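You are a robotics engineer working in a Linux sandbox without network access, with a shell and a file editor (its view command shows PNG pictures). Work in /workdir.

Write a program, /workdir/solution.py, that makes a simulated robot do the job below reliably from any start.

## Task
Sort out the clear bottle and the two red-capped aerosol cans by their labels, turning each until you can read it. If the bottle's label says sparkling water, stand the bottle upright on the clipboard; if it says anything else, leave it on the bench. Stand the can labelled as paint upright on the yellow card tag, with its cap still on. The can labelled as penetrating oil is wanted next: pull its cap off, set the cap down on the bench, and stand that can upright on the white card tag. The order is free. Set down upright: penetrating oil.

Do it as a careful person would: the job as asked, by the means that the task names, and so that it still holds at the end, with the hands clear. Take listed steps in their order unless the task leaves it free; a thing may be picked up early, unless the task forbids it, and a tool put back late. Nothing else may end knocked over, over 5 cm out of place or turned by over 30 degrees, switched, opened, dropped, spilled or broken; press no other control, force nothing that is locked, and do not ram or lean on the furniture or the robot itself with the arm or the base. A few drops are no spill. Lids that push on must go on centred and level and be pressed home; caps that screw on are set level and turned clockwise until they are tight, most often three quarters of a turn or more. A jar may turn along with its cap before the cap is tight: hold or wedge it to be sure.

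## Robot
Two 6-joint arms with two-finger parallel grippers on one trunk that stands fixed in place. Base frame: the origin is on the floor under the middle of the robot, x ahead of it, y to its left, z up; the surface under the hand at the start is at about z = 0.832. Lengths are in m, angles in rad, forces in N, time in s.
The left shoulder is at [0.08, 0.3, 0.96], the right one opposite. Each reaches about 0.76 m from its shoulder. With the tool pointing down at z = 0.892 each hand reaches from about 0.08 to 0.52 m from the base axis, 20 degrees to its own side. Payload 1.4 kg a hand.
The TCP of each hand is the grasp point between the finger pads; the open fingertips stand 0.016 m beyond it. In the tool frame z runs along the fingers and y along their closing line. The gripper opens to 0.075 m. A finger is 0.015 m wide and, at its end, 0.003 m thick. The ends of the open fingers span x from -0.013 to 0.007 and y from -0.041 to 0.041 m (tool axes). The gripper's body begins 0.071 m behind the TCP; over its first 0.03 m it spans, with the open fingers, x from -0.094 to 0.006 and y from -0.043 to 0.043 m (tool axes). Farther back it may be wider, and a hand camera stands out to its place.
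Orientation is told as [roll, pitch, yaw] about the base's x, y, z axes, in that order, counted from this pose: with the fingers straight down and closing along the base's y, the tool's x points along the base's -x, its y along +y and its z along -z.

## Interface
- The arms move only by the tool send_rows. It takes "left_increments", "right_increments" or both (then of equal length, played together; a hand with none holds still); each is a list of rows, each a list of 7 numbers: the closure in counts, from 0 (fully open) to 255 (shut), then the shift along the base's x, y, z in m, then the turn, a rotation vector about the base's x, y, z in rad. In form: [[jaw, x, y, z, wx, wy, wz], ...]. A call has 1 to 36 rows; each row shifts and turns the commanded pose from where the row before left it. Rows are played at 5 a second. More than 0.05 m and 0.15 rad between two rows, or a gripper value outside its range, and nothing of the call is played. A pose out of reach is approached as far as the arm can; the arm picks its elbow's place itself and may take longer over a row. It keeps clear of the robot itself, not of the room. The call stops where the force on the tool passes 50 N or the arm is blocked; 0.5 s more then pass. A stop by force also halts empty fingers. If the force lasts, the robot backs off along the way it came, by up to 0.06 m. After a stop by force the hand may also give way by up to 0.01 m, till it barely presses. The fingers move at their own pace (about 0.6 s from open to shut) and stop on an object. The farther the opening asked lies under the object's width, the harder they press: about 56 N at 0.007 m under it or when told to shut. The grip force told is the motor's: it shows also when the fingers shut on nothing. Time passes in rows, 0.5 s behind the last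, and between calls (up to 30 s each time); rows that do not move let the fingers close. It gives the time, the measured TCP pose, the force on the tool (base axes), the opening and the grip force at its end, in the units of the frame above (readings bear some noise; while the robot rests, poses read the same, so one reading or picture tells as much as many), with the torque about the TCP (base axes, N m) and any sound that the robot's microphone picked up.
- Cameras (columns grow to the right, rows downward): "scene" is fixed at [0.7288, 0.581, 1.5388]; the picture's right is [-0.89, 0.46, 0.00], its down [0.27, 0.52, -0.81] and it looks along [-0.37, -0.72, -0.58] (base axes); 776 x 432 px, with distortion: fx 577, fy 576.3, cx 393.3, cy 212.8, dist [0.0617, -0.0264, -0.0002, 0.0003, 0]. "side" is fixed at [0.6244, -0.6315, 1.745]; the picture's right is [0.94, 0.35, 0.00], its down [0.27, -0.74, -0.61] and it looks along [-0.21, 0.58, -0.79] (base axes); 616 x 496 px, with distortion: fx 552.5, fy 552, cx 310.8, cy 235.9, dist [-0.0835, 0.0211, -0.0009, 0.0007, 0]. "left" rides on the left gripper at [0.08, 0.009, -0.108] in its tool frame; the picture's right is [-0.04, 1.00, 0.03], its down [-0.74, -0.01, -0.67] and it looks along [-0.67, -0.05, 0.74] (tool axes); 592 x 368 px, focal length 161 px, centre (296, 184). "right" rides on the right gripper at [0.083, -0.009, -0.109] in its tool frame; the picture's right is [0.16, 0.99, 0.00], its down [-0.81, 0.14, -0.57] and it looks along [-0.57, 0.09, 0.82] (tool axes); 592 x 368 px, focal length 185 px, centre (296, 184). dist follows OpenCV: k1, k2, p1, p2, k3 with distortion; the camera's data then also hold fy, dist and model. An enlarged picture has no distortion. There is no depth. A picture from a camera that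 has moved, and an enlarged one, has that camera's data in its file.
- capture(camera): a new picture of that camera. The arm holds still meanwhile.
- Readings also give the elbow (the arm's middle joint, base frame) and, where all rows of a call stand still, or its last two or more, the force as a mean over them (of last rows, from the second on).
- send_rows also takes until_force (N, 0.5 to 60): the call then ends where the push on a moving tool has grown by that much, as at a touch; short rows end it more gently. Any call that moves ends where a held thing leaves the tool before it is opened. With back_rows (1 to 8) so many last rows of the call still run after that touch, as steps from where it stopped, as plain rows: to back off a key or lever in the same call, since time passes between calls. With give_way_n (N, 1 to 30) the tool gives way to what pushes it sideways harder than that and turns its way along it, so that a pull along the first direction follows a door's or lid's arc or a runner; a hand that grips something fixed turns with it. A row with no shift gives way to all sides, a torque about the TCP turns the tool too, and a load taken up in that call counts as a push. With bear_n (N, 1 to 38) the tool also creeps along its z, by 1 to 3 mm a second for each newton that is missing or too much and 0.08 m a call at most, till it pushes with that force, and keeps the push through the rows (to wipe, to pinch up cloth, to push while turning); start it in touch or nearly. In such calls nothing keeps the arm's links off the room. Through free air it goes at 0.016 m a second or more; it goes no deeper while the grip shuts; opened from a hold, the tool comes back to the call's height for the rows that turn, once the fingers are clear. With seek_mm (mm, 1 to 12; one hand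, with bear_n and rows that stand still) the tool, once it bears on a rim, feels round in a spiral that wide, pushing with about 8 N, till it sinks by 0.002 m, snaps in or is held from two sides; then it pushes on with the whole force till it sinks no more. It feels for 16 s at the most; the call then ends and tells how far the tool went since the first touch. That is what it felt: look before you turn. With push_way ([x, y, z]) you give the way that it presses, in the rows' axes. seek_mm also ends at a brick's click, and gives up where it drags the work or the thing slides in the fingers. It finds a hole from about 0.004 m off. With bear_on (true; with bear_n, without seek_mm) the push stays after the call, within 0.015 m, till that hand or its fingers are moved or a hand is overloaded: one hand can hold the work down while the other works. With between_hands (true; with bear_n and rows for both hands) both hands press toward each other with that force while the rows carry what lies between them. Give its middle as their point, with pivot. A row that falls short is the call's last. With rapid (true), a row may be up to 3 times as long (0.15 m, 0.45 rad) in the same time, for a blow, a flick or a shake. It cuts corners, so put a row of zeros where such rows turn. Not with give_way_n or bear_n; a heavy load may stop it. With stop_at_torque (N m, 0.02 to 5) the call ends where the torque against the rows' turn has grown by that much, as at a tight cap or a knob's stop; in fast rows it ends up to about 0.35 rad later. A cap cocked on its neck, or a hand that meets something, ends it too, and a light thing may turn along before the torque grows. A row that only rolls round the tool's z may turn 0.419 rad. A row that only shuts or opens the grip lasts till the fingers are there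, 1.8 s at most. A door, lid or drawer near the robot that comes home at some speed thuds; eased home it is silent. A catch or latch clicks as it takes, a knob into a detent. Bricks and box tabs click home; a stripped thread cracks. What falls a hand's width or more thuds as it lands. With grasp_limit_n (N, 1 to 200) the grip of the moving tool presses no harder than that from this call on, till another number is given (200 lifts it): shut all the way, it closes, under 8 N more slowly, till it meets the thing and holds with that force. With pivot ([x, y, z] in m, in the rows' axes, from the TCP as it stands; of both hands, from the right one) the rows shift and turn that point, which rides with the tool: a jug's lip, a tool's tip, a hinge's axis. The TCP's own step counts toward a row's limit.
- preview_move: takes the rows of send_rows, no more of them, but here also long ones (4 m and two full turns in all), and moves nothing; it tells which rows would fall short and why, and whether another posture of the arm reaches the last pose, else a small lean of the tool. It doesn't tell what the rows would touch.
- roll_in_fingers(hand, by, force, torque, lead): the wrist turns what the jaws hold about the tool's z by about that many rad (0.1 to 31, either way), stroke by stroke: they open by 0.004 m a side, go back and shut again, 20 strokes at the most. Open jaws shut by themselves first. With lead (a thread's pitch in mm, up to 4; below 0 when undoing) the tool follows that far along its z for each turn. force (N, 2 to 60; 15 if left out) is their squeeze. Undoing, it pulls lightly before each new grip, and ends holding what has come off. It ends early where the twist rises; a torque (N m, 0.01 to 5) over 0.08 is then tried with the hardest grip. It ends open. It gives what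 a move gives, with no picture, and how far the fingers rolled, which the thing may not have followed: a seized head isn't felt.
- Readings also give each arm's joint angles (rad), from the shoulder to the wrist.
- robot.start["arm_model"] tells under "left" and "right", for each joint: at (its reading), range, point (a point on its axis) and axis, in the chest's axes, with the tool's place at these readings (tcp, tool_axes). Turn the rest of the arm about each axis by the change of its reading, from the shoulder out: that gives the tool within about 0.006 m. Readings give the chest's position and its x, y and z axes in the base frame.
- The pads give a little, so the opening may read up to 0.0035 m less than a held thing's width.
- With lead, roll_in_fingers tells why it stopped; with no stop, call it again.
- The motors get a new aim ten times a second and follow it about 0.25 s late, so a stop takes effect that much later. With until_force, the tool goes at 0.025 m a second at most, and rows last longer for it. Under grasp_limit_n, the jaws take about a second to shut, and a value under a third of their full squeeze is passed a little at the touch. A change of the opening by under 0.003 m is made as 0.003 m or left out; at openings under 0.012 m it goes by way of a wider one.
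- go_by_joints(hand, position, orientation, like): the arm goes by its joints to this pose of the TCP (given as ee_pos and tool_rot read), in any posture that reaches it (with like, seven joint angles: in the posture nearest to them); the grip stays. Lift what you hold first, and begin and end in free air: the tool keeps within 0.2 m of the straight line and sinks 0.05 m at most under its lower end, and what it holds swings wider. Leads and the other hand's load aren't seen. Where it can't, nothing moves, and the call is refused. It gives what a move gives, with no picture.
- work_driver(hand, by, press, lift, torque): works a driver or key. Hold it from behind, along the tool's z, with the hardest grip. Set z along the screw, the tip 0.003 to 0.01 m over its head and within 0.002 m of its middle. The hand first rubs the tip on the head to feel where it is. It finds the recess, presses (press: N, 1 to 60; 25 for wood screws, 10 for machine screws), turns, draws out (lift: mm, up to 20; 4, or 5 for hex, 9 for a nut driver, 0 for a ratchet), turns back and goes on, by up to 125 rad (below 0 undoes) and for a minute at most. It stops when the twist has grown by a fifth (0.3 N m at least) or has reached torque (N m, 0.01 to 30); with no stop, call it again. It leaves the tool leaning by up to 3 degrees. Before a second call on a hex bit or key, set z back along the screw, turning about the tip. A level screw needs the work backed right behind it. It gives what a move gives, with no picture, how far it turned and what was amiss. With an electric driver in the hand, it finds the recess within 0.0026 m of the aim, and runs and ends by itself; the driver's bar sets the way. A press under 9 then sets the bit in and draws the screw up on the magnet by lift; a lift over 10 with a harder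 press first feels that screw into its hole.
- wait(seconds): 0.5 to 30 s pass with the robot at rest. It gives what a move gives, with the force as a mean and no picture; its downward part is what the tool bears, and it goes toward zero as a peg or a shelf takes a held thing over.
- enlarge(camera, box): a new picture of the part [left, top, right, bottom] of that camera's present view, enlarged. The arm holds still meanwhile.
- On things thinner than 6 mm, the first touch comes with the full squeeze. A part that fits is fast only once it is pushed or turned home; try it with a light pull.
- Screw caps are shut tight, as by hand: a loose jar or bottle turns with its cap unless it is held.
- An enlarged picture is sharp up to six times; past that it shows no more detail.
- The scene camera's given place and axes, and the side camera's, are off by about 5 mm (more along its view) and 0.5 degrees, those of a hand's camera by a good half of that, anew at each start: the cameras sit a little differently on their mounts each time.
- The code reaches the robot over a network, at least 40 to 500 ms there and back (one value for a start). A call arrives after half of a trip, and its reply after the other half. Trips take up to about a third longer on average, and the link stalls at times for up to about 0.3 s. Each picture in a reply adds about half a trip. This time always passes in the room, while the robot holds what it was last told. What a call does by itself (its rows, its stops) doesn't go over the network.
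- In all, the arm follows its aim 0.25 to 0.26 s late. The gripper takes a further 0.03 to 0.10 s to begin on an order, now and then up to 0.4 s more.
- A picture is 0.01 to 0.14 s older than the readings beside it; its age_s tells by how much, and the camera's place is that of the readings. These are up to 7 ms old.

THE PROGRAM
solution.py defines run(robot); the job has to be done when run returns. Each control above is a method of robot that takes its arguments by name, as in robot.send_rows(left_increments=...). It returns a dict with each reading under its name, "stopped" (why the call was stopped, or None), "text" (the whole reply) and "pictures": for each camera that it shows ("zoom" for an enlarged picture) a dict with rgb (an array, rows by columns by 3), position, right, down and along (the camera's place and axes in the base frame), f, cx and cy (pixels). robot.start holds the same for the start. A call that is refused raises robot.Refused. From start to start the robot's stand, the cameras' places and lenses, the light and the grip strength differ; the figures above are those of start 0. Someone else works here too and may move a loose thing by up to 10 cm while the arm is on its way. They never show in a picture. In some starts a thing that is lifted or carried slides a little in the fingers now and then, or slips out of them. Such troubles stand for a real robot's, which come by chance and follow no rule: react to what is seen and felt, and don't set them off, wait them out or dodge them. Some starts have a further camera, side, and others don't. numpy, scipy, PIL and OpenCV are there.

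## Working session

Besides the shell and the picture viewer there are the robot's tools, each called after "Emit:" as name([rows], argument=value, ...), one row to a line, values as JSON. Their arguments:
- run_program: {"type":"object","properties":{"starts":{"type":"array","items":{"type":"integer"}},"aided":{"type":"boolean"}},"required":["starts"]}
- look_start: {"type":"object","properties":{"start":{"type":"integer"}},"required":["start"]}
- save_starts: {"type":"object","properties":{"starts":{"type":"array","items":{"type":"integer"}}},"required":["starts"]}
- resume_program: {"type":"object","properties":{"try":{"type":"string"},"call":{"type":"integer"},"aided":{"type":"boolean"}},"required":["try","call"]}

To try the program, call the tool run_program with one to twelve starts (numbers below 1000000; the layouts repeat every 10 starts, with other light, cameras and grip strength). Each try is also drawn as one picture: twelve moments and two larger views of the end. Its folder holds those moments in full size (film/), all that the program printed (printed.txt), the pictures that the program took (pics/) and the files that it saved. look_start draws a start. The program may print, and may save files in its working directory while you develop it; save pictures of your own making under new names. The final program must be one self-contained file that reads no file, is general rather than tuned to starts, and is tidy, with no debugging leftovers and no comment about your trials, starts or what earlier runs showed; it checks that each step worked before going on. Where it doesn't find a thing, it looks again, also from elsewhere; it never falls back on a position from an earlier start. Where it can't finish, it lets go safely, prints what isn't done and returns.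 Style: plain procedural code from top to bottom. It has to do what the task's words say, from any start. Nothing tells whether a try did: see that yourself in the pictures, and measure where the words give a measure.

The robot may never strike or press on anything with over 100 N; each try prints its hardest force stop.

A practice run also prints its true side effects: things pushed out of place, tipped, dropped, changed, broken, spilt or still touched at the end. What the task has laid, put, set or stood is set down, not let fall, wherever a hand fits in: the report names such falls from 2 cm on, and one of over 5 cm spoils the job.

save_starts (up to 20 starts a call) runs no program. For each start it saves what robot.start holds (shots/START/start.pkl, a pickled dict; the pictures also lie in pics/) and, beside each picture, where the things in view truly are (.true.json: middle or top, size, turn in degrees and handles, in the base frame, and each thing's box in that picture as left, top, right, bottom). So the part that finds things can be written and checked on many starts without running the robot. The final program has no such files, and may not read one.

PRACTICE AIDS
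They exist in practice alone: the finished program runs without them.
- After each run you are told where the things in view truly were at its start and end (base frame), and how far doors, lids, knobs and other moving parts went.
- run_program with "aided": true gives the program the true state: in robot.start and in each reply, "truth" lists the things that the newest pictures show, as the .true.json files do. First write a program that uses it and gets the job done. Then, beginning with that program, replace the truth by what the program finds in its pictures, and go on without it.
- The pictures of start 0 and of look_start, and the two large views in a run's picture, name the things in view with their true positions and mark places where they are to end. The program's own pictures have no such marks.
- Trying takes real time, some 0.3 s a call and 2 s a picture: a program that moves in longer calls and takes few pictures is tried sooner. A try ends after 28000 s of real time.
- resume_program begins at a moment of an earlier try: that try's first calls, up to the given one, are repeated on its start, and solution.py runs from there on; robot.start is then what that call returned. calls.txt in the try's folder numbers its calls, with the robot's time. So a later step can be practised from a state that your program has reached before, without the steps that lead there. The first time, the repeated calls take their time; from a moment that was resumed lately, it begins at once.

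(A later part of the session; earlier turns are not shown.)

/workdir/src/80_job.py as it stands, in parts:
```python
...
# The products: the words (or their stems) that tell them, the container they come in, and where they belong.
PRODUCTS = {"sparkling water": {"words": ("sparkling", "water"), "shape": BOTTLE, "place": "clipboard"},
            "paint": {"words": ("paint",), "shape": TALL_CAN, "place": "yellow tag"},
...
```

Emit:
run_program(starts=[70,71,72,73,74,75,76,77,78,79], aided=true)

```text
start 70: the program ran to its end; ended at 379 s after 324 calls; force stops 0; side effects: none; picture: runs/016_start70/film.png
truly, at the start (base frame, m): water bottle middle [0.52, 0.176, 0.938], turned -7.0 degrees; clipboard middle [0.483, -0.344, 0.841], turned 66.0 degrees; spray can middle [0.524, 0.061, 0.921], turned -169.0 degrees; bundle tag middle [0.618, -0.116, 0.832], turned 84.0 degrees; penetrating oil can middle [0.451, -0.095, 0.912], turned 6.0 degrees; bundle tag middle [0.403, 0.038, 0.832], turned 84.0 degrees; thin straight rod middle [0.593, 0.346, 0.835], turned 5.0 degrees; lid middle [0.451, -0.095, 0.984], turned 6.0 degrees; lid middle [0.52, 0.176, 1.042], turned -7.0 degrees; vacuum flask middle [0.299, -0.529, 0.958], turned -131.0 degrees; rusty thin straight rod middle [0.654, 0.294, 0.835], turned -6.0 degrees; thin straight rod leg middle [0.611, 0.129, 0.835], turned to 0.0 degrees (shut 0.0, open 50.0); lid middle [0.524, 0.061, 1.004], turned -169.0 degrees; flask cup middle [0.299, -0.529, 1.064], turned -131.0 degrees; thin straight rod middle [0.702, 0.288, 0.835], turned -8.0 degrees; rusty thin straight rod leg middle [0.631, 0.078, 0.835], turned to -0.0 degrees (shut 0.0, open 50.0)
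truly, at the end (base frame, m): water bottle middle [0.489, -0.345, 0.942], turned -16.0 degrees; clipboard middle [0.483, -0.344, 0.841], turned 66.0 degrees; spray can middle [0.618, -0.122, 0.922], turned 125.0 degrees; bundle tag middle [0.618, -0.116, 0.832], turned 84.0 degrees; penetrating oil can middle [0.394, 0.039, 0.913], turned 5.0 degrees; bundle tag middle [0.403, 0.038, 0.832], turned 84.0 degrees; lid middle [0.489, -0.345, 1.046], turned -16.0 degrees; flask cup middle [0.299, -0.529, 1.064], turned -131.0 degrees; vacuum flask middle [0.299, -0.529, 0.958], turned -131.0 degrees; lid middle [0.514, 0.185, 0.854], turned 31.0 degrees; lid middle [0.618, -0.122, 1.005], turned 125.0 degrees
truly, parts that move: thin straight rod leg turns from 0 (shut) to 50 (open) degrees: 0 at the start, 0 to 0 on the way, 0 at the end; rusty thin straight rod leg turns from 0 (shut) to 50 (open) degrees: -0 at the start, -0 to -0 on the way, -0 at the end; thin straight rod leg turns from 0 (shut) to 50 (open) degrees: 0 at the start, 0 to 0 on the way, 0 at the end; thin straight rod leg turns from 0 (shut) to 50 (open) degrees: 0 at the start, 0 to 0 on the way, 0 at the end; rusty thin straight rod outer bend turns from 0 (shut) to 50 (open) degrees: -0 at the start, -0 to -0 on the way, -0 at the end; rusty thin straight rod middle bend turns from 0 (shut) to 50 (open) degrees: -0 at the start, -0 to -0 on the way, -0 at the end; rusty thin straight rod inner bend turns from 0 (shut) to 50 (open) degrees: -0 at the start, -0 to -0 on the way, -0 at the end; thin straight rod outer bend turns from 0 (shut) to 50 (open) degrees: 0 at the start, 0 to 0 on the way, 0 at the end

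start 71: the program ran to its end; ended at 384 s after 277 calls; force stops 0; side effects: none; picture: runs/016_start71/film.png
truly, at the start (base frame, m): water bottle middle [0.426, -0.074, 0.943], turned -16.0 degrees; clipboard middle [0.477, -0.328, 0.846], turned 96.0 degrees; spray can middle [0.49, 0.081, 0.926], turned 170.0 degrees; bundle tag middle [0.603, -0.07, 0.837], turned 90.0 degrees; penetrating oil can middle [0.487, 0.26, 0.918], turned -11.0 degrees; bundle tag middle [0.373, 0.061, 0.837], turned 90.0 degrees; lid middle [0.487, 0.26, 0.99], turned -11.0 degrees; thin straight rod middle [0.562, 0.333, 0.84], turned -2.0 degrees; lid middle [0.426, -0.074, 1.047], turned -16.0 degrees; rusty thin straight rod middle [0.597, 0.341, 0.84], turned 0.0 degrees; lid middle [0.49, 0.081, 1.01], turned 170.0 degrees; thin straight rod leg middle [0.554, 0.115, 0.84], turned to 0.0 degrees (shut 0.0, open 50.0); rusty thin straight rod leg middle [0.596, 0.123, 0.84], turned to -0.0 degrees (shut 0.0, open 50.0); thin straight rod middle [0.652, 0.346, 0.84], turned 6.0 degrees; tape measure middle [0.546, 0.564, 0.871], turned 19.0 degrees; thin straight rod leg middle [0.676, 0.129, 0.84], turned to 0.0 degrees (shut 0.0, open 50.0)
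truly, at the end (base frame, m): water bottle middle [0.484, -0.319, 0.947], turned -81.0 degrees; clipboard middle [0.477, -0.328, 0.846], turned 96.0 degrees; spray can middle [0.607, -0.075, 0.927], turned 173.0 degrees; bundle tag middle [0.603, -0.07, 0.837], turned 90.0 degrees; penetrating oil can middle [0.374, 0.066, 0.919], turned -12.0 degrees; bundle tag middle [0.374, 0.061, 0.837], turned 90.0 degrees; lid middle [0.484, -0.319, 1.051], turned -81.0 degrees; lid middle [0.477, 0.266, 0.86], turned 38.0 degrees; lid middle [0.607, -0.075, 1.011], turned 173.0 degrees; thin straight rod inner bend middle [0.559, 0.236, 0.84], turned to 0.0 degrees (shut 0.0, open 50.0); thin straight rod middle bend middle [0.558, 0.224, 0.84], turned to 0.0 degrees (shut 0.0, open 50.0); thin straight rod outer bend middle [0.558, 0.212, 0.84], turned to 0.0 degrees (shut 0.0, open 50.0); thin straight rod middle [0.562, 0.333, 0.84], turned -2.0 degrees
truly, parts that move: thin straight rod leg turns from 0 (shut) to 50 (open) degrees: 0 at the start, 0 to 0 on the way, 0 at the end; rusty thin straight rod leg turns from 0 (shut) to 50 (open) degrees: -0 at the start, -0 to -0 on the way, -0 at the end; thin straight rod leg turns from 0 (shut) to 50 (open) degrees: 0 at the start, 0 to 0 on the way, 0 at the end; thin straight rod leg turns from 0 (shut) to 50 (open) degrees: 0 at the start, 0 to 0 on the way, 0 at the end; thin straight rod inner bend turns from 0 (shut) to 50 (open) degrees: 0 at the start, 0 to 0 on the way, 0 at the end; thin straight rod middle bend turns from 0 (shut) to 50 (open) degrees: 0 at the start, 0 to 0 on the way, 0 at the end; thin straight rod outer bend turns from 0 (shut) to 50 (open) degrees: 0 at the start, 0 to 0 on the way, 0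 at the end; rusty thin straight rod inner bend turns from 0 (shut) to 50 (open) degrees: -0 at the start, -0 to -0 on the way, -0 at the end

start 72: the program ran to its end; ended at 347 s after 329 calls; force stops 0; side effects: none; picture: runs/016_start72/film.png
truly, at the start (base frame, m): water bottle middle [0.475, -0.022, 0.948], turned 20.0 degrees; clipboard middle [0.526, -0.255, 0.85], turned 80.0 degrees; spray can middle [0.548, 0.194, 0.931], turned 175.0 degrees; bundle tag middle [0.653, 0.013, 0.842], turned 92.0 degrees; penetrating oil can middle [0.505, 0.336, 0.922], turned 1.0 degrees; bundle tag middle [0.418, 0.134, 0.842], turned 92.0 degrees; lid middle [0.505, 0.336, 0.994], turned 1.0 degrees; lid middle [0.548, 0.194, 1.014], turned 175.0 degrees; thin straight rod leg middle [0.603, 0.21, 0.844], turned to 0.0 degrees (shut 0.0, open 50.0); thin straight rod middle [0.594, 0.428, 0.844], turned 2.0 degrees; lid middle [0.475, -0.022, 1.051], turned 20.0 degrees; rusty thin straight rod leg middle [0.638, 0.206, 0.844], turned to -0.0 degrees (shut 0.0, open 50.0); rusty thin straight rod middle [0.629, 0.423, 0.844], turned 2.0 degrees; thin straight rod inner bend middle [0.668, 0.322, 0.844], turned to 0.0 degrees (shut 0.0, open 50.0); thin straight rod middle [0.665, 0.419, 0.844], turned 2.0 degrees; thin straight rod leg middle [0.673, 0.201, 0.844], turned to 0.0 degrees (shut 0.0, open 50.0)
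truly, at the end (base frame, m): water bottle middle [0.532, -0.249, 0.952], turned 23.0 degrees; clipboard middle [0.526, -0.255, 0.85], turned 80.0 degrees; spray can middle [0.649, 0.012, 0.932], turned 172.0 degrees; bundle tag middle [0.653, 0.013, 0.842], turned 92.0 degrees; penetrating oil can middle [0.42, 0.135, 0.923], turned -40.0 degrees; bundle tag middle [0.418, 0.134, 0.842], turned 92.0 degrees; lid middle [0.532, -0.249, 1.055], turned 23.0 degrees; lid middle [0.498, 0.332, 0.864], turned 32.0 degrees
truly, parts that move: thin straight rod leg turns from 0 (shut) to 50 (open) degrees: 0 at the start, 0 to 0 on the way, 0 at the end; rusty thin straight rod leg turns from 0 (shut) to 50 (open) degrees: -0 at the start, -0 to -0 on the way, -0 at the end; thin straight rod inner bend turns from 0 (shut) to 50 (open) degrees: 0 at the start, 0 to 0 on the way, 0 at the end; thin straight rod leg turns from 0 (shut) to 50 (open) degrees: 0 at the start, 0 to 0 on the way, 0 at the end; thin straight rod leg turns from 0 (shut) to 50 (open) degrees: 0 at the start, 0 to 0 on the way, 0 at the end; thin straight rod outer bend turns from 0 (shut) to 50 (open) degrees: 0 at the start, 0 to 0 on the way, 0 at the end; thin straight rod middle bend turns from 0 (shut) to 50 (open) degrees: 0 at the start, 0 to 0 on the way, 0 at the end; rusty thin straight rod outer bend turns from 0 (shut) to 50 (open) degrees: -0 at the start, -0 to -0 on the way, -0 at the end

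start 73: the program ran to its end; ended at 285 s after 292 calls; force stops 0; side effects: none; picture: runs/016_start73/film.png
truly, at the start (base frame, m): water bottle middle [0.487, -0.087, 0.933], turned 14.0 degrees; clipboard middle [0.557, -0.308, 0.837], turned 86.0 degrees; spray can middle [0.575, 0.108, 0.916], turned -160.0 degrees; bundle tag middle [0.677, -0.039, 0.827], turned 92.0 degrees; penetrating oil can middle [0.517, 0.249, 0.908], turned -7.0 degrees; bundle tag middle [0.442, 0.081, 0.827], turned 92.0 degrees; lid middle [0.517, 0.249, 0.98], turned -7.0 degrees; thin straight rod outer bend middle [0.565, 0.256, 0.83], turned to 0.0 degrees (shut 0.0, open 50.0); thin straight rod middle bend middle [0.568, 0.268, 0.83], turned to 0.0 degrees (shut 0.0, open 50.0); thin straight rod inner bend middle [0.571, 0.279, 0.83], turned to 0.0 degrees (shut 0.0, open 50.0); lid middle [0.487, -0.087, 1.037], turned 14.0 degrees; thin straight rod leg middle [0.545, 0.161, 0.83], turned to 0.0 degrees (shut 0.0, open 50.0); thin straight rod middle [0.592, 0.374, 0.83], turned -12.0 degrees; vacuum flask middle [0.565, -0.557, 0.953], turned 1.0 degrees; lid middle [0.575, 0.108, 1.0], turned -160.0 degrees; flask cup middle [0.565, -0.557, 1.059], turned 1.0 degrees
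truly, at the end (base frame, m): water bottle middle [0.563, -0.322, 0.938], turned 16.0 degrees; clipboard middle [0.557, -0.308, 0.837], turned 86.0 degrees; spray can middle [0.678, -0.04, 0.917], turned -161.0 degrees; bundle tag middle [0.677, -0.039, 0.827], turned 93.0 degrees; penetrating oil can middle [0.441, 0.082, 0.909], turned -22.0 degrees; bundle tag middle [0.442, 0.081, 0.827], turned 93.0 degrees; lid middle [0.563, -0.322, 1.041], turned 16.0 degrees; lid middle [0.511, 0.249, 0.85], turned 29.0 degrees; thin straight rod leg middle [0.545, 0.161, 0.83], turned to 0.0 degrees (shut 0.0, open 50.0); thin straight rod outer bend middle [0.565, 0.256, 0.83], turned to 0.0 degrees (shut 0.0, open 50.0); flask cup middle [0.565, -0.557, 1.059], turned 1.0 degrees; thin straight rod middle bend middle [0.568, 0.268, 0.83], turned to 0.0 degrees (shut 0.0, open 50.0); thin straight rod inner bend middle [0.571, 0.279, 0.83], turned to 0.0 degrees (shut 0.0, open 50.0)
truly, parts that move: thin straight rod outer bend turns from 0 (shut) to 50 (open) degrees: 0 at the start, 0 to 0 on the way, 0 at the end; thin straight rod middle bend turns from 0 (shut) to 50 (open) degrees: 0 at the start, 0 to 0 on the way, 0 at the end; thin straight rod inner bend turns from 0 (shut) to 50 (open) degrees: 0 at the start, 0 to 0 on the way, 0 at the end; thin straight rod leg turns from 0 (shut) to 50 (open) degrees: 0 at the start, 0 to 0 on the way, 0 at the end; thin straight rod leg turns from 0 (shut) to 50 (open) degrees: 0 at the start, 0 to 0 on the way, 0 at the end; rusty thin straight rod leg turns from 0 (shut) to 50 (open) degrees: -0 at the start, -0 to -0 on the way, -0 at the end; thin straight rod leg turns from 0 (shut) to 50 (open) degrees: 0 at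 the start, 0 to 0 on the way, 0 at the end; thin straight rod outer bend turns from 0 (shut) to 50 (open) degrees: 0 at the start, 0 to 0 on the way, 0 at the end

start 74: the program ran to its end; ended at 461 s after 356 calls; force stops 0; side effects: none; picture: runs/016_start74/film.png
truly, at the start (base frame, m): water bottle middle [0.52, 0.322, 0.934], turned 9.0 degrees; clipboard middle [0.544, -0.244, 0.836], turned 77.0 degrees; spray can middle [0.525, 0.16, 0.917], turned 172.0 degrees; bundle tag middle [0.662, -0.002, 0.828], turned 94.0 degrees; penetrating oil can middle [0.5, -0.053, 0.908], turned -2.0 degrees; bundle tag middle [0.424, 0.114, 0.828], turned 94.0 degrees; lid middle [0.52, 0.322, 1.037], turned 9.0 degrees; thin straight rod outer bend middle [0.571, 0.35, 0.83], turned to 0.0 degrees (shut 0.0, open 50.0); thin straight rod middle bend middle [0.569, 0.362, 0.83], turned to -0.0 degrees (shut 0.0, open 50.0); thin straight rod inner bend middle [0.568, 0.374, 0.83], turned to -0.0 degrees (shut 0.0, open 50.0); lid middle [0.5, -0.053, 0.98], turned -2.0 degrees; lid middle [0.525, 0.16, 1.0], turned 172.0 degrees; thin straight rod leg middle [0.585, 0.254, 0.83], turned to 0.0 degrees (shut 0.0, open 50.0); thin straight rod middle [0.554, 0.47, 0.83], turned 8.0 degrees; rusty thin straight rod middle bend middle [0.604, 0.328, 0.83], turned to -0.0 degrees (shut 0.0, open 50.0); rusty thin straight rod inner bend middle [0.602, 0.34, 0.83], turned to -0.0 degrees (shut 0.0, open 50.0)
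truly, at the end (base frame, m): water bottle middle [0.547, -0.248, 0.938], turned 36.0 degrees; clipboard middle [0.544, -0.244, 0.836], turned 77.0 degrees; spray can middle [0.663, -0.01, 0.918], turned 167.0 degrees; bundle tag middle [0.662, -0.002, 0.828], turned 94.0 degrees; penetrating oil can middle [0.422, 0.116, 0.909], turned -2.0 degrees; bundle tag middle [0.425, 0.114, 0.828], turned 94.0 degrees; lid middle [0.547, -0.248, 1.041], turned 36.0 degrees; lid middle [0.508, 0.328, 0.85], turned 65.0 degrees; thin straight rod outer bend middle [0.571, 0.35, 0.83], turned to 0.0 degrees (shut 0.0, open 50.0); thin straight rod middle bend middle [0.569, 0.362, 0.83], turned to -0.0 degrees (shut 0.0, open 50.0)
truly, parts that move: thin straight rod outer bend turns from 0 (shut) to 50 (open) degrees: 0 at the start, 0 to 0 on the way, 0 at the end; thin straight rod middle bend turns from 0 (shut) to 50 (open) degrees: -0 at the start, -0 to -0 on the way, -0 at the end; thin straight rod inner bend turns from 0 (shut) to 50 (open) degrees: -0 at the start, -0 to -0 on the way, -0 at the end; thin straight rod leg turns from 0 (shut) to 50 (open) degrees: 0 at the start, 0 to 0 on the way, 0 at the end; rusty thin straight rod middle bend turns from 0 (shut) to 50 (open) degrees: -0 at the start, -0 to -0 on the way, -0 at the end; rusty thin straight rod inner bend turns from 0 (shut) to 50 (open) degrees: -0 at the start, -0 to -0 on the way, -0 at the end; rusty thin straight rod leg turns from 0 (shut) to 50 (open) degrees: -0 at the start, -0 to -0 on the way, -0 at the end; thin straight rod leg turns from 0 (shut) to 50 (open) degrees: 0 at the start, 0 to 0 on the way, 0 at the end

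start 75: the program ran to its end; ended at 355 s after 301 calls; force stops 0; side effects: none; picture: runs/016_start75/film.png
truly, at the start (base frame, m): water bottle middle [0.444, -0.048, 0.938], turned -5.0 degrees; clipboard middle [0.482, -0.255, 0.84], turned 87.0 degrees; spray can middle [0.497, 0.143, 0.921], turned -166.0 degrees; bundle tag middle [0.605, 0.004, 0.832], turned 93.0 degrees; penetrating oil can middle [0.468, 0.295, 0.912], turned -12.0 degrees; bundle tag middle [0.369, 0.123, 0.832], turned 93.0 degrees; lid middle [0.468, 0.295, 0.984], turned -12.0 degrees; thin straight rod inner bend middle [0.532, 0.309, 0.835], turned to -0.0 degrees (shut 0.0, open 50.0); thin straight rod middle bend middle [0.534, 0.297, 0.835], turned to -0.0 degrees (shut 0.0, open 50.0); thin straight rod outer bend middle [0.535, 0.286, 0.835], turned to 0.0 degrees (shut 0.0, open 50.0); thin straight rod middle [0.519, 0.405, 0.835], turned 8.0 degrees; vacuum flask middle [0.436, 0.514, 0.958], turned 96.0 degrees; rusty thin straight rod inner bend middle [0.57, 0.306, 0.835], turned to -0.0 degrees (shut 0.0, open 50.0); rusty thin straight rod middle bend middle [0.571, 0.294, 0.835], turned to -0.0 degrees (shut 0.0, open 50.0); thin straight rod leg middle [0.549, 0.189, 0.835], turned to 0.0 degrees (shut 0.0, open 50.0); rusty thin straight rod outer bend middle [0.573, 0.282, 0.835], turned to -0.0 degrees (shut 0.0, open 50.0)
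truly, at the end (base frame, m): water bottle middle [0.487, -0.262, 0.942], turned -6.0 degrees; clipboard middle [0.482, -0.255, 0.84], turned 87.0 degrees; spray can middle [0.602, 0.0, 0.922], turned -166.0 degrees; bundle tag middle [0.605, 0.004, 0.832], turned 93.0 degrees; penetrating oil can middle [0.359, 0.126, 0.913], turned -41.0 degrees; bundle tag middle [0.37, 0.123, 0.832], turned 93.0 degrees; lid middle [0.487, -0.262, 1.045], turned -6.0 degrees; flask cup middle [0.436, 0.514, 1.064], turned 96.0 degrees; lid middle [0.457, 0.294, 0.854], turned 9.0 degrees; vacuum flask middle [0.436, 0.514, 0.958], turned 96.0 degrees; thin straight rod inner bend middle [0.532, 0.309, 0.835], turned to -0.0 degrees (shut 0.0, open 50.0); thin straight rod middle bend middle [0.534, 0.297, 0.835], turned to -0.0 degrees (shut 0.0, open 50.0); thin straight rod outer bend middle [0.535, 0.286, 0.835], turned to 0.0 degrees (shut 0.0, open 50.0); thin straight rod middle [0.519, 0.405, 0.835], turned 8.0 degrees; thin straight rod leg middle [0.549, 0.189, 0.835], turned to 0.0 degrees (shut 0.0, open 50.0); rusty thin straight rod inner bend middle [0.57, 0.306, 0.835], turned to -0.0 degrees (shut 0.0, open 50.0)
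truly, parts that move: thin straight rod inner bend turns from 0 (shut) to 50 (open) degrees: -0 at the start, -0 to -0 on the way, -0 at the end; thin straight rod middle bend turns from 0 (shut) to 50 (open) degrees: -0 at the start, -0 to -0 on the way, -0 at the end; thin straight rod outer bend turns from 0 (shut) to 50 (open) degrees: 0 at the start, 0 to 0 on the way, 0 at the end; rusty thin straight rod inner bend turns from 0 (shut) to 50 (open) degrees: -0 at the start, -0 to -0 on the way, -0 at the end; rusty thin straight rod middle bend turns from 0 (shut) to 50 (open) degrees: -0 at the start, -0 to -0 on the way, -0 at the end; thin straight rod leg turns from 0 (shut) to 50 (open) degrees: 0 at the start, 0 to 0 on the way, 0 at the end; rusty thin straight rod outer bend turns from 0 (shut) to 50 (open) degrees: -0 at the start, -0 to -0 on the way, -0 at the end; rusty thin straight rod leg turns from 0 (shut) to 50 (open) degrees: -0 at the start, -0 to -0 on the way, -0 at the end

start 76: the program ran to its end; ended at 572 s after 443 calls; force stops 0; side effects: none; picture: runs/016_start76/film.png
truly, at the start (base frame, m): water bottle middle [0.484, 0.292, 0.948], turned 20.0 degrees; clipboard middle [0.549, -0.243, 0.851], turned 105.0 degrees; spray can middle [0.514, 0.17, 0.931], turned -180.0 degrees; bundle tag middle [0.654, 0.017, 0.842], turned 96.0 degrees; penetrating oil can middle [0.481, -0.037, 0.922], turned -8.0 degrees; bundle tag middle [0.412, 0.123, 0.842], turned 96.0 degrees; lid middle [0.484, 0.292, 1.052], turned 20.0 degrees; lid middle [0.514, 0.17, 1.014], turned -180.0 degrees; thin straight rod inner bend middle [0.58, 0.331, 0.845], turned to 0.0 degrees (shut 0.0, open 50.0); thin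 straight rod middle bend middle [0.581, 0.319, 0.845], turned to 0.0 degrees (shut 0.0, open 50.0); thin straight rod outer bend middle [0.582, 0.308, 0.845], turned to 0.0 degrees (shut 0.0, open 50.0); lid middle [0.481, -0.037, 0.994], turned -8.0 degrees; thin straight rod middle [0.57, 0.428, 0.845], turned 6.0 degrees; vacuum flask middle [0.317, 0.591, 0.968], turned -6.0 degrees; thin straight rod leg middle [0.592, 0.211, 0.845], turned to 0.0 degrees (shut 0.0, open 50.0); rusty thin straight rod inner bend middle [0.615, 0.329, 0.845], turned to -0.0 degrees (shut 0.0, open 50.0)
truly, at the end (base frame, m): water bottle middle [0.554, -0.241, 0.952], turned 0.0 degrees; clipboard middle [0.549, -0.243, 0.851], turned 105.0 degrees; spray can middle [0.652, 0.007, 0.932], turned 116.0 degrees; bundle tag middle [0.653, 0.016, 0.842], turned 95.0 degrees; penetrating oil can middle [0.41, 0.126, 0.923], turned -8.0 degrees; bundle tag middle [0.413, 0.123, 0.842], turned 96.0 degrees; lid middle [0.554, -0.241, 1.056], turned 0.0 degrees; flask cup middle [0.317, 0.591, 1.074], turned -6.0 degrees; lid middle [0.484, 0.301, 0.864], turned 47.0 degrees; vacuum flask middle [0.317, 0.591, 0.968], turned -6.0 degrees; thin straight rod outer bend middle [0.582, 0.308, 0.845], turned to 0.0 degrees (shut 0.0, open 50.0); thin straight rod middle bend middle [0.581, 0.319, 0.845], turned to 0.0 degrees (shut 0.0, open 50.0); thin straight rod inner bend middle [0.58, 0.331, 0.845], turned to 0.0 degrees (shut 0.0, open 50.0)
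truly, parts that move: thin straight rod inner bend turns from 0 (shut) to 50 (open) degrees: 0 at the start, 0 to 0 on the way, 0 at the end; thin straight rod middle bend turns from 0 (shut) to 50 (open) degrees: 0 at the start, 0 to 0 on the way, 0 at the end; thin straight rod outer bend turns from 0 (shut) to 50 (open) degrees: 0 at the start, 0 to 0 on the way, 0 at the end; thin straight rod leg turns from 0 (shut) to 50 (open) degrees: 0 at the start, 0 to 0 on the way, 0 at the end; rusty thin straight rod inner bend turns from 0 (shut) to 50 (open) degrees: -0 at the start, -0 to -0 on the way, -0 at the end; thin straight rod leg turns from 0 (shut) to 50 (open) degrees: 0 at the start, 0 to 0 on the way, 0 at the end; rusty thin straight rod leg turns from 0 (shut) to 50 (open) degrees: -0 at the start, -0 to -0 on the way, -0 at the end; thin straight rod leg turns from 0 (shut) to 50 (open) degrees: 0 at the start, 0 to 0 on the way, 0 at the end

start 77: the program ran to its end; ended at 357 s after 319 calls; force stops 0; side effects: none; picture: runs/016_start77/film.png
truly, at the start (base frame, m): water bottle middle [0.451, -0.083, 0.945], turned 8.0 degrees; clipboard middle [0.471, -0.329, 0.848], turned 80.0 degrees; spray can middle [0.502, 0.062, 0.928], turned -175.0 degrees; bundle tag middle [0.609, -0.08, 0.839], turned 87.0 degrees; penetrating oil can middle [0.513, 0.243, 0.919], turned 10.0 degrees; bundle tag middle [0.385, 0.061, 0.839], turned 87.0 degrees; lid middle [0.513, 0.243, 0.991], turned 10.0 degrees; lid middle [0.451, -0.083, 1.048], turned 8.0 degrees; thin straight rod inner bend middle [0.581, 0.242, 0.841], turned to 0.0 degrees (shut 0.0, open 50.0); thin straight rod middle [0.586, 0.339, 0.841], turned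 -3.0 degrees; thin straight rod middle bend middle [0.581, 0.23, 0.841], turned to 0.0 degrees (shut 0.0, open 50.0); thin straight rod outer bend middle [0.58, 0.218, 0.841], turned to 0.0 degrees (shut 0.0, open 50.0); rusty thin straight rod middle [0.62, 0.332, 0.841], turned -3.0 degrees; rusty thin straight rod inner bend middle [0.616, 0.235, 0.841], turned to -0.0 degrees (shut 0.0, open 50.0); rusty thin straight rod middle bend middle [0.615, 0.223, 0.841], turned to -0.0 degrees (shut 0.0, open 50.0); rusty thin straight rod outer bend middle [0.615, 0.211, 0.841], turned to -0.0 degrees (shut 0.0, open 50.0)
truly, at the end (base frame, m): water bottle middle [0.469, -0.32, 0.949], turned 30.0 degrees; clipboard middle [0.471, -0.329, 0.848], turned 80.0 degrees; spray can middle [0.609, -0.086, 0.929], turned 165.0 degrees; bundle tag middle [0.609, -0.08, 0.839], turned 87.0 degrees; penetrating oil can middle [0.385, 0.059, 0.92], turned 11.0 degrees; bundle tag middle [0.386, 0.061, 0.839], turned 87.0 degrees; lid middle [0.469, -0.32, 1.053], turned 30.0 degrees; lid middle [0.509, 0.244, 0.861], turned 65.0 degrees; lid middle [0.609, -0.086, 1.012], turned 165.0 degrees; thin straight rod inner bend middle [0.581, 0.242, 0.841], turned to 0.0 degrees (shut 0.0, open 50.0); thin straight rod middle bend middle [0.581, 0.23, 0.841], turned to 0.0 degrees (shut 0.0, open 50.0); thin straight rod outer bend middle [0.58, 0.218, 0.841], turned to 0.0 degrees (shut 0.0, open 50.0); thin straight rod middle [0.586, 0.339, 0.841], turned -3.0 degrees
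truly, parts that move: thin straight rod inner bend turns from 0 (shut) to 50 (open) degrees: 0 at the start, 0 to 0 on the way, 0 at the end; thin straight rod middle bend turns from 0 (shut) to 50 (open) degrees: 0 at the start, 0 to 0 on the way, 0 at the end; thin straight rod outer bend turns from 0 (shut) to 50 (open) degrees: 0 at the start, 0 to 0 on the way, 0 at the end; rusty thin straight rod inner bend turns from 0 (shut) to 50 (open) degrees: -0 at the start, -0 to -0 on the way, -0 at the end; rusty thin straight rod middle bend turns from 0 (shut) to 50 (open) degrees: -0 at the start, -0 to -0 on the way, -0 at the end; rusty thin straight rod outer bend turns from 0 (shut) to 50 (open) degrees: -0 at the start, -0 to -0 on the way, -0 at the end; thin straight rod leg turns from 0 (shut) to 50 (open) degrees: 0 at the start, 0 to 0 on the way, 0 at the end; rusty thin straight rod leg turns from 0 (shut) to 50 (open) degrees: -0 at the start, -0 to -0 on the way, -0 at the end

start 78: the program ran to its end; ended at 310 s after 302 calls; force stops 0; side effects: none; picture: runs/016_start78/film.png
truly, at the start (base frame, m): water bottle middle [0.533, 0.205, 0.934], turned 22.0 degrees; clipboard middle [0.57, -0.204, 0.836], turned 100.0 degrees; spray can middle [0.505, 0.017, 0.917], turned -174.0 degrees; bundle tag middle [0.671, 0.075, 0.828], turned 95.0 degrees; penetrating oil can middle [0.507, 0.365, 0.908], turned 25.0 degrees; bundle tag middle [0.43, 0.183, 0.828], turned 95.0 degrees; lid middle [0.507, 0.365, 0.98], turned 25.0 degrees; lid middle [0.533, 0.205, 1.038], turned 22.0 degrees; thin straight rod inner bend middle [0.585, 0.379, 0.831], turned to -0.0 degrees (shut 0.0, open 50.0); thin straight rod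 middle bend middle [0.588, 0.367, 0.831], turned to 0.0 degrees (shut 0.0, open 50.0); thin straight rod outer bend middle [0.591, 0.356, 0.831], turned to 0.0 degrees (shut 0.0, open 50.0); thin straight rod middle [0.559, 0.472, 0.831], turned 15.0 degrees; thin straight rod leg middle [0.617, 0.262, 0.831], turned to 0.0 degrees (shut 0.0, open 50.0); rusty thin straight rod outer bend middle [0.637, 0.363, 0.831], turned to -0.0 degrees (shut 0.0, open 50.0); rusty thin straight rod middle bend middle [0.636, 0.375, 0.831], turned to -0.0 degrees (shut 0.0, open 50.0); rusty thin straight rod leg middle [0.646, 0.266, 0.831], turned to -0.0 degrees (shut 0.0, open 50.0)
truly, at the end (base frame, m): water bottle middle [0.583, -0.207, 0.938], turned 31.0 degrees; clipboard middle [0.57, -0.204, 0.836], turned 100.0 degrees; spray can middle [0.67, 0.074, 0.918], turned -178.0 degrees; bundle tag middle [0.671, 0.075, 0.828], turned 95.0 degrees; penetrating oil can middle [0.424, 0.181, 0.909], turned -45.0 degrees; bundle tag middle [0.43, 0.183, 0.828], turned 95.0 degrees; lid middle [0.583, -0.207, 1.041], turned 31.0 degrees; lid middle [0.497, 0.37, 0.85], turned 28.0 degrees
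truly, parts that move: thin straight rod inner bend turns from 0 (shut) to 50 (open) degrees: -0 at the start, -0 to -0 on the way, -0 at the end; thin straight rod middle bend turns from 0 (shut) to 50 (open) degrees: 0 at the start, 0 to 0 on the way, 0 at the end; thin straight rod outer bend turns from 0 (shut) to 50 (open) degrees: 0 at the start, 0 to 0 on the way, 0 at the end; thin straight rod leg turns from 0 (shut) to 50 (open) degrees: 0 at the start, 0 to 0 on the way, 0 at the end; rusty thin straight rod outer bend turns from 0 (shut) to 50 (open) degrees: -0 at the start, -0 to -0 on the way, -0 at the end; rusty thin straight rod middle bend turns from 0 (shut) to 50 (open) degrees: -0 at the start, -0 to -0 on the way, -0 at the end; rusty thin straight rod leg turns from 0 (shut) to 50 (open) degrees: -0 at the start, -0 to -0 on the way, -0 at the end; thin straight rod leg turns from 0 (shut) to 50 (open) degrees: 0 at the start, 0 to 0 on the way, 0 at the end

start 79: the program ran to its end; ended at 364 s after 346 calls; force stops 0; side effects: none; picture: runs/016_start79/film.png
truly, at the start (base frame, m): water bottle middle [0.474, -0.048, 0.93], turned 0.0 degrees; clipboard middle [0.551, -0.245, 0.832], turned 115.0 degrees; spray can middle [0.536, 0.16, 0.913], turned -167.0 degrees; bundle tag middle [0.653, 0.001, 0.824], turned 97.0 degrees; penetrating oil can middle [0.479, 0.281, 0.904], turned 18.0 degrees; bundle tag middle [0.41, 0.104, 0.824], turned 97.0 degrees; lid middle [0.479, 0.281, 0.977], turned 18.0 degrees; vacuum flask middle [0.444, 0.46, 0.95], turned 179.0 degrees; thin straight rod middle [0.55, 0.394, 0.827], turned 11.0 degrees; thin straight rod inner bend middle [0.569, 0.299, 0.827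], turned to 0.0 degrees (shut 0.0, open 50.0); thin straight rod middle bend middle [0.571, 0.287, 0.827], turned to 0.0 degrees (shut 0.0, open 50.0); thin straight rod outer bend middle [0.573, 0.275, 0.827], turned to 0.0 degrees (shut 0.0, open 50.0); flask cup middle [0.444, 0.46, 1.056], turned 179.0 degrees; lid middle [0.536, 0.16, 0.997], turned -167.0 degrees; lid middle [0.474, -0.048, 1.034], turned 0.0 degrees; rusty thin straight rod inner bend middle [0.609, 0.313, 0.827], turned to -0.0 degrees (shut 0.0, open 50.0)
truly, at the end (base frame, m): water bottle middle [0.557, -0.243, 0.934], turned -28.0 degrees; clipboard middle [0.551, -0.245, 0.832], turned 115.0 degrees; spray can middle [0.656, 0.001, 0.914], turned -166.0 degrees; bundle tag middle [0.653, 0.001, 0.824], turned 97.0 degrees; penetrating oil can middle [0.41, 0.103, 0.905], turned 18.0 degrees; bundle tag middle [0.41, 0.104, 0.824], turned 97.0 degrees; flask cup middle [0.444, 0.46, 1.056], turned 179.0 degrees; lid middle [0.557, -0.243, 1.038], turned -28.0 degrees; vacuum flask middle [0.444, 0.46, 0.95], turned 179.0 degrees; lid middle [0.467, 0.281, 0.846], turned 97.0 degrees; thin straight rod inner bend middle [0.569, 0.299, 0.827], turned to 0.0 degrees (shut 0.0, open 50.0); thin straight rod middle bend middle [0.571, 0.287, 0.827], turned to 0.0 degrees (shut 0.0, open 50.0); thin straight rod outer bend middle [0.573, 0.275, 0.827], turned to 0.0 degrees (shut 0.0, open 50.0); thin straight rod middle [0.55, 0.394, 0.827], turned 11.0 degrees
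truly, parts that move: thin straight rod inner bend turns from 0 (shut) to 50 (open) degrees: 0 at the start, 0 to 0 on the way, 0 at the end; thin straight rod middle bend turns from 0 (shut) to 50 (open) degrees: 0 at the start, 0 to 0 on the way, 0 at the end; thin straight rod outer bend turns from 0 (shut) to 50 (open) degrees: 0 at the start, 0 to 0 on the way, 0 at the end; rusty thin straight rod inner bend turns from 0 (shut) to 50 (open) degrees: -0 at the start, -0 to -0 on the way, -0 at the end; thin straight rod leg turns from 0 (shut) to 50 (open) degrees: 0 at the start, 0 to 0 on the way, 0 at the end; rusty thin straight rod leg turns from 0 (shut) to 50 (open) degrees: -0 at the start, -0 to -0 on the way, -0 at the end; thin straight rod leg turns from 0 (shut) to 50 (open) degrees: 0 at the start, 0 to 0 on the way, 0 at the end; thin straight rod leg turns from 0 (shut) to 50 (open) degrees: 0 at the start, 0 to 0 on the way, 0 at the end
```

```bash
cd /workdir; for s in 70 71 72 73 74 75 76 77 78 79; do echo "== $s: carries $(grep -c '^carry' runs/016_start$s/trace.txt) vantage $(grep -c '^vantage' runs/016_start$s/trace.txt) maxslide $(grep '^slide' runs/016_start$s/trace.txt | awk '{if($2>m)m=$2; if(l==""||$4<l)l=$4}END{print m,l}') $(tail -1 runs/016_start$s/trace.txt) side:$(grep -c 'side' runs/016_start$s/trace.txt)"; grep -E '^(Trouble|Only|Not)' runs/016_start$s/trace.txt; grep SHORT runs/016_start$s/trace.txt | grep -v set_jaws | cut -c1-120; done; cd dev; python3 uc.py 16 70 71 72 73 74 75 76 77 78 79
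```

```text
== 70: carries 3 vantage 3 maxslide  0.73 cpu 98.360500623 side:36
  #110 t154 l d0,0,231 p580,-52,331.6 r-56,17.5,1.5 L0.0 F-3,2,0 g75.1 travel<park   SHORT
== 71: carries 3 vantage 1 maxslide 1.0 0.53 cpu 84.68736086 side:39
== 72: carries 4 vantage 0 maxslide 16.0 0.68 cpu 91.70829672 side:81
== 73: carries 3 vantage 0 maxslide  0.82 cpu 73.856943168 side:32
== 74: carries 4 vantage 2 maxslide 7.0 0.53 cpu 97.606366293 side:38
== 75: carries 3 vantage 0 maxslide 0.5 0.76 cpu 88.289224258 side:85
== 76: carries 5 vantage 3 maxslide  0.63 cpu 133.873895715 side:53
== 77: carries 3 vantage 2 maxslide  0.92 cpu 96.901705492 side:41
== 78: carries 3 vantage 0 maxslide  0.88 cpu 81.122470588 side:87
== 79: carries 3 vantage 4 maxslide  0.85 cpu 111.226618097 side:90
70 rel -0 deepH -4 deepP -7 pushed 0,-1 gap 64.4 pull [] 4.5 capz [10.0, 27.0, 58.0, 52.0] can moved 1
71 rel 0 deepH -3 deepP -9 pushed 0,0 gap 64.2 pull [np.float64(3.0)] 4.5 capz [7.0, 27.0, 56.0, 52.0] can moved 1
72 rel 0 deepH -3 deepP -7 pushed 0,0 gap 65.0 pull [np.float64(6.0)] 6.0 capz [9.0, 33.0, 55.0, 48.0] can moved 3
73 rel -1 deepH -4 deepP -8 pushed 0,0 gap 65.1 pull [] 6.0 capz [10.0, 33.0, 54.0, 47.0] can moved 1
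74 rel -0 deepH -4 deepP -7 pushed 0,0 gap 64.7 pull [np.float64(3.0)] 4.5 capz [7.0, 30.0, 53.0, 52.0] can moved 1
75 rel -0 deepH -3 deepP -9 pushed 0,-0 gap 64.8 pull [np.float64(1.5)] 4.5 capz [8.0, 28.0, 53.0, 56.0] can moved 0
76 rel 0 deepH -3 deepP -9 pushed 0,-0 gap 60.4 pull [np.float64(6.0)] 6.0 capz [15.0, 35.0, 51.0, 51.0] can moved 1
77 rel -0 deepH -3 deepP -6 pushed 0,0 gap 65.0 pull [np.float64(3.0)] 4.5 capz [14.0, 29.0, 54.0, 47.0] can moved 0
78 rel 0 deepH -4 deepP -7 pushed 0,0 gap 64.2 pull [np.float64(4.5)] 6.0 capz [10.0, 27.0, 55.0, 49.0] can moved 2
79 rel 0 deepH -4 deepP -10 pushed 0,0 gap 65.2 pull [] 4.5 capz [9.0, 32.0, 53.0, 48.0] can moved 1
```

```bash
cd /workdir; for s in 70 71 74 76; do echo == $s; grep -E '^(words|vantage|carry)' runs/016_start$s/trace.txt | sed 's/words //; s/penetrating //; s/sparkling //' | cut -c1-70 | tr '\n' ';' ; echo; done
```

```text
== 70
one can scene paint [0.78];one can scene oil [0.57, 0.78];the other can scene paint [0.57];the other can scene oil [0.61, 0.65];the other can side paint [0.65];the other can side oil [0.63, 0.84];the other can left paint [0.5];the other can left oil [0.51, 0.65];the other can right paint [0.69];the other can right oil [0.67, 0.85];vantage 92.5274134600761;the other can left paint [0.66];the other can left oil [0.55, 0.64];vantage -91.4671875240944;the other can right paint [0.66];the other can right oil [0.74, 0.86];vantage -136.24450673666328;the other can right paint [0.65];the other can right oil [0.78, 0.85];the bottle scene water [0.64, 0.65];the bottle side water [0.63, 0.71];the bottle left water [0.61, 0.64];the bottle right water [0.85, 0.87];carry one can left 15 [[519.0, 55.0, 10.0], [580.0, -20.0, -30.0], [60;carry the bottle right 39 [[515.0, 172.0, 20.0],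 [340.0, -100.0, 30.0];carry the other can left 2 [[444.0, -102.0, -70.0], [400.0, -20.0, -70;
== 71
one can scene paint [0.5];one can scene oil [0.52, 0.58];one can side paint [0.54];one can side oil [0.58, 0.65];one can left paint [0.63];one can left oil [0.6, 0.75];one can right paint [0.59];one can right oil [0.6, 0.66];vantage 108.24019758780436;one can left paint [0.85];one can left oil [0.61, 0.77];the other can scene paint [0.68];the other can scene oil [0.64, 0.86];the other can side paint [0.69];the other can side oil [0.86, 0.9];the bottle scene water [0.65, 0.74];the bottle side water [0.91, 0.89];carry the bottle right 6 [[429.0, -70.0, 20.0], [420.0, -200.0, 10.0],;carry one can left 3 [[492.0, 85.0, -30.0], [540.0, 0.0, -30.0], [601.;carry the other can right 4 [[489.0, 263.0, 50.0], [480.0, 160.0, 50.0;
== 74
one can scene paint [0.88];one can scene oil [0.57, 0.78];the other can scene paint [0.57];the other can scene oil [0.6, 0.66];the other can side paint [0.51];the other can side oil [0.54, 0.66];the other can left paint [0.49];the other can left oil [0.5, 0.61];the other can right paint [0.66];the other can right oil [0.77, 0.89];vantage 100.40387231548023;the other can left paint [0.6];the other can left oil [0.56, 0.62];vantage -97.7061485808863;the other can right paint [0.67];the other can right oil [0.85, 0.87];the bottle scene water [0.64, 0.64];the bottle side water [0.64, 0.65];the bottle left water [0.6, 0.63];the bottle right water [0.85, 0.86];carry one can left 4 [[525.0, 157.0, -30.0], [580.0, 80.0, -40.0], [66;carry the other can left 3 [[500.0, -60.0, -60.0], [460.0, 20.0, -60.0;carry the bottle left 63 [[519.0, 321.0, -10.0], [540.0, 0.0, -90.0], ;carry the bottle right 4 [[506.0, -67.0, 10.0], [520.0, -160.0, 20.0],;
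== 76
one can scene paint [0.58];one can scene oil [0.59, 0.67];one can side paint [0.66];one can side oil [0.56, 0.78];one can left paint [0.61];one can left oil [0.6, 0.71];one can right paint [0.59];one can right oil [0.62, 0.65];vantage -113.78471767345408;one can right paint [0.56];one can right oil [0.61, 0.67];vantage 132.23301889675756;one can left paint [0.82];one can left oil [0.62, 0.77];the other can scene paint [0.69];the other can scene oil [0.86, 0.89];the bottle scene water [0.5, 0.54];the bottle side water [0.66, 0.67];the bottle left water [0.62, 0.63];the bottle right water [0.76, 0.81];vantage -102.03119771287368;the bottle right water [0.85, 0.87];carry one can left 4 [[515.0, 177.0, 20.0], [580.0, 100.0, -10.0], [65;carry one can left 1 [[687.0, 42.0, -30.0], [656.0, 20.0, -40.0], [656;carry the other can right 3 [[483.0, -35.0, 40.0], [440.0, 40.0, 40.0];carry the bottle left 62 [[483.0, 300.0, -20.0], [520.0, 0.0, -90.0], ;carry the bottle right 4 [[479.0, -31.0, 0.0], [500.0, -140.0, 0.0], [;
```

```bash
cd /workdir; grep -E '^(survey|carry|hover|flat yellow)' runs/016_start76/trace.txt | cut -c1-330 | head -24; cd dev; python3 tl.py 16 76; python3 tl.py 16 72
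```

```text
flat yellow tag [0.648 0.027] score 1.17 edges 0.75 least 28.4 shown 1.00
flat yellow tag [0.655 0.009] score 1.17 edges 0.77 least 29.4 shown 1.00
flat yellow tag [0.664 0.035] score 0.84 edges 0.49 least 8.6 shown 0.74
flat yellow tag [0.661 0.014] score 0.64 edges 0.43 least 9.9 shown 0.55
survey {'clipboard': [0.552, -0.235], 'flask': [0.299, 0.625], 'one can': [0.506, 0.183], 'the bottle': [0.475, 0.306], 'the other can': [0.475, -0.028], 'white tag': [0.402, 0.132], 'yellow tag': [0.648, 0.027]} {'scene': [0.0, 0.0, 0.0], 'right': [-15.0, 13.0, -18.0], 'left': [-7.0, -1.0, -20.0], 'side': [-9.0, 17.0, 0.0]}
flat yellow tag [0.656 0.021] score 1.17 edges 0.75 least 28.4 shown 1.00
survey {'clipboard': [0.56, -0.241], 'flask': [0.307, 0.618], 'one can': [0.515, 0.177], 'the bottle': [0.483, 0.3], 'the other can': [0.483, -0.035], 'white tag': [0.41, 0.126], 'yellow tag': [0.656, 0.02]} {'scene': [8.0, -7.0, 0.0], 'right': [0.0, 0.0, 0.0], 'left': [0.0, 0.0, 0.0], 'side': [-1.0, 11.0, 0.0]}
carry one can left 4 [[515.0, 177.0, 20.0], [580.0, 100.0, -10.0], [656.0, 20.0, -40.0]]
flat yellow tag [0.656 0.021] score 1.17 edges 0.75 least 28.5 shown 1.00
flat yellow tag [0.656 0.021] score 1.17 edges 0.75 least 28.3 shown 1.00
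hover []
flat yellow tag [0.656 0.021] score 0.84 edges 0.74 least 23.9 shown 0.72
survey {'clipboard': [0.56, -0.241], 'flask': [0.307, 0.618], 'one can': [0.687, 0.042], 'the bottle': [0.483, 0.3], 'the other can': [0.483, -0.035], 'white tag': [0.41, 0.126], 'yellow tag': [0.656, 0.02]} {'scene': [8.0, -7.0, 0.0], 'right': [0.0, 0.0, 0.0], 'left': [0.0, 0.0, 0.0], 'side': [-1.0, 11.0, 0.0]}
carry one can left 1 [[687.0, 42.0, -30.0], [656.0, 20.0, -40.0], [656.0, 20.0, -40.0]]
flat yellow tag [0.656 0.021] score 0.82 edges 0.75 least 24.0 shown 0.72
flat yellow tag [0.656 0.021] score 0.82 edges 0.75 least 24.0 shown 0.72
hover [[-5.0, -3.0, 0.0], [-6.0, -4.0, 0.0]]
flat yellow tag [0.655 0.02 ] score 0.36 edges 0.72 least 14.3 shown 0.62
survey {'clipboard': [0.56, -0.241], 'flask': [0.307, 0.618], 'one can': [0.656, 0.013], 'the bottle': [0.483, 0.3], 'the other can': [0.483, -0.035], 'white tag': [0.41, 0.126], 'yellow tag': [0.656, 0.02]} {'scene': [8.0, -7.0, 0.0], 'right': [0.0, 0.0, 0.0], 'left': [0.0, 0.0, 0.0], 'side': [-1.0, 11.0, 0.0]}
carry the other can right 3 [[483.0, -35.0, 40.0], [440.0, 40.0, 40.0], [410.0, 126.0, 40.0]]
flat yellow tag [0.655 0.02 ] score 0.37 edges 0.71 least 14.2 shown 0.62
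flat yellow tag [0.655 0.02 ] score 0.36 edges 0.71 least 14.1 shown 0.63
hover [[-4.0, -5.0, 0.0], [-3.0, 1.0, 0.0]]
flat yellow tag [0.655 0.02 ] score 0.36 edges 0.72 least 14.3 shown 0.63
bench err -10
77 t127 P 514,170,0 t0 y-180 -> 518,170,0 t0 y172 grasp<carry<stand_in_places
79 t130 P 518,170,0 t0 y172 -> 529,175,-2 t8 y172 grasp<carry<stand_in_places
104 t160 P 529,175,-2 t8 y172 -> 682,32,1 t0 y127 let_go<carry<stand_in_places
152 t236 P 682,32,1 t0 y127 -> 652,7,1 t0 y116 let_go<carry<stand_in_places
203 t300 O 481,-37,0 t0 y-8 -> 409,124,1 t0 y-8 let_go<carry<stand_in_places
203 t300 cap 481,-37,130 t0 y-8 -> 409,124,131 t0 y-8 let_go<carry<stand_in_places
278 t388 B 484,292,0 t0 y20 -> 476,-33,0 t0 y30 let_go<carry<stand_in_places
348 t462 B 476,-33,0 t0 y30 -> 554,-241,4 t0 y0 let_go<carry<stand_in_places
424 t555 cap 409,124,131 t0 y-8 -> 484,301,0 t0 y47 let_go<uncap<open_oil_can
bench err -9
87 t109 B 475,-22,0 t0 y20 -> 532,-249,4 t0 y23 let_go<carry<stand_in_places
122 t152 P 548,194,0 t0 y175 -> 542,187,0 t0 y171 let_go<carry<stand_in_places
171 t205 P 542,187,0 t0 y171 -> 649,12,1 t0 y172 let_go<carry<stand_in_places
223 t252 O 505,336,0 t0 y1 -> 415,135,1 t0 y-40 let_go<carry<stand_in_places
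223 t252 cap 505,336,131 t0 y1 -> 415,135,132 t0 y-40 let_go<carry<stand_in_places
299 t331 O 415,135,1 t0 y-40 -> 420,135,1 t0 y-40 let_go<uncap<open_oil_can
299 t331 cap 415,135,132 t0 y-40 -> 498,332,0 t0 y32 let_go<uncap<open_oil_can
```

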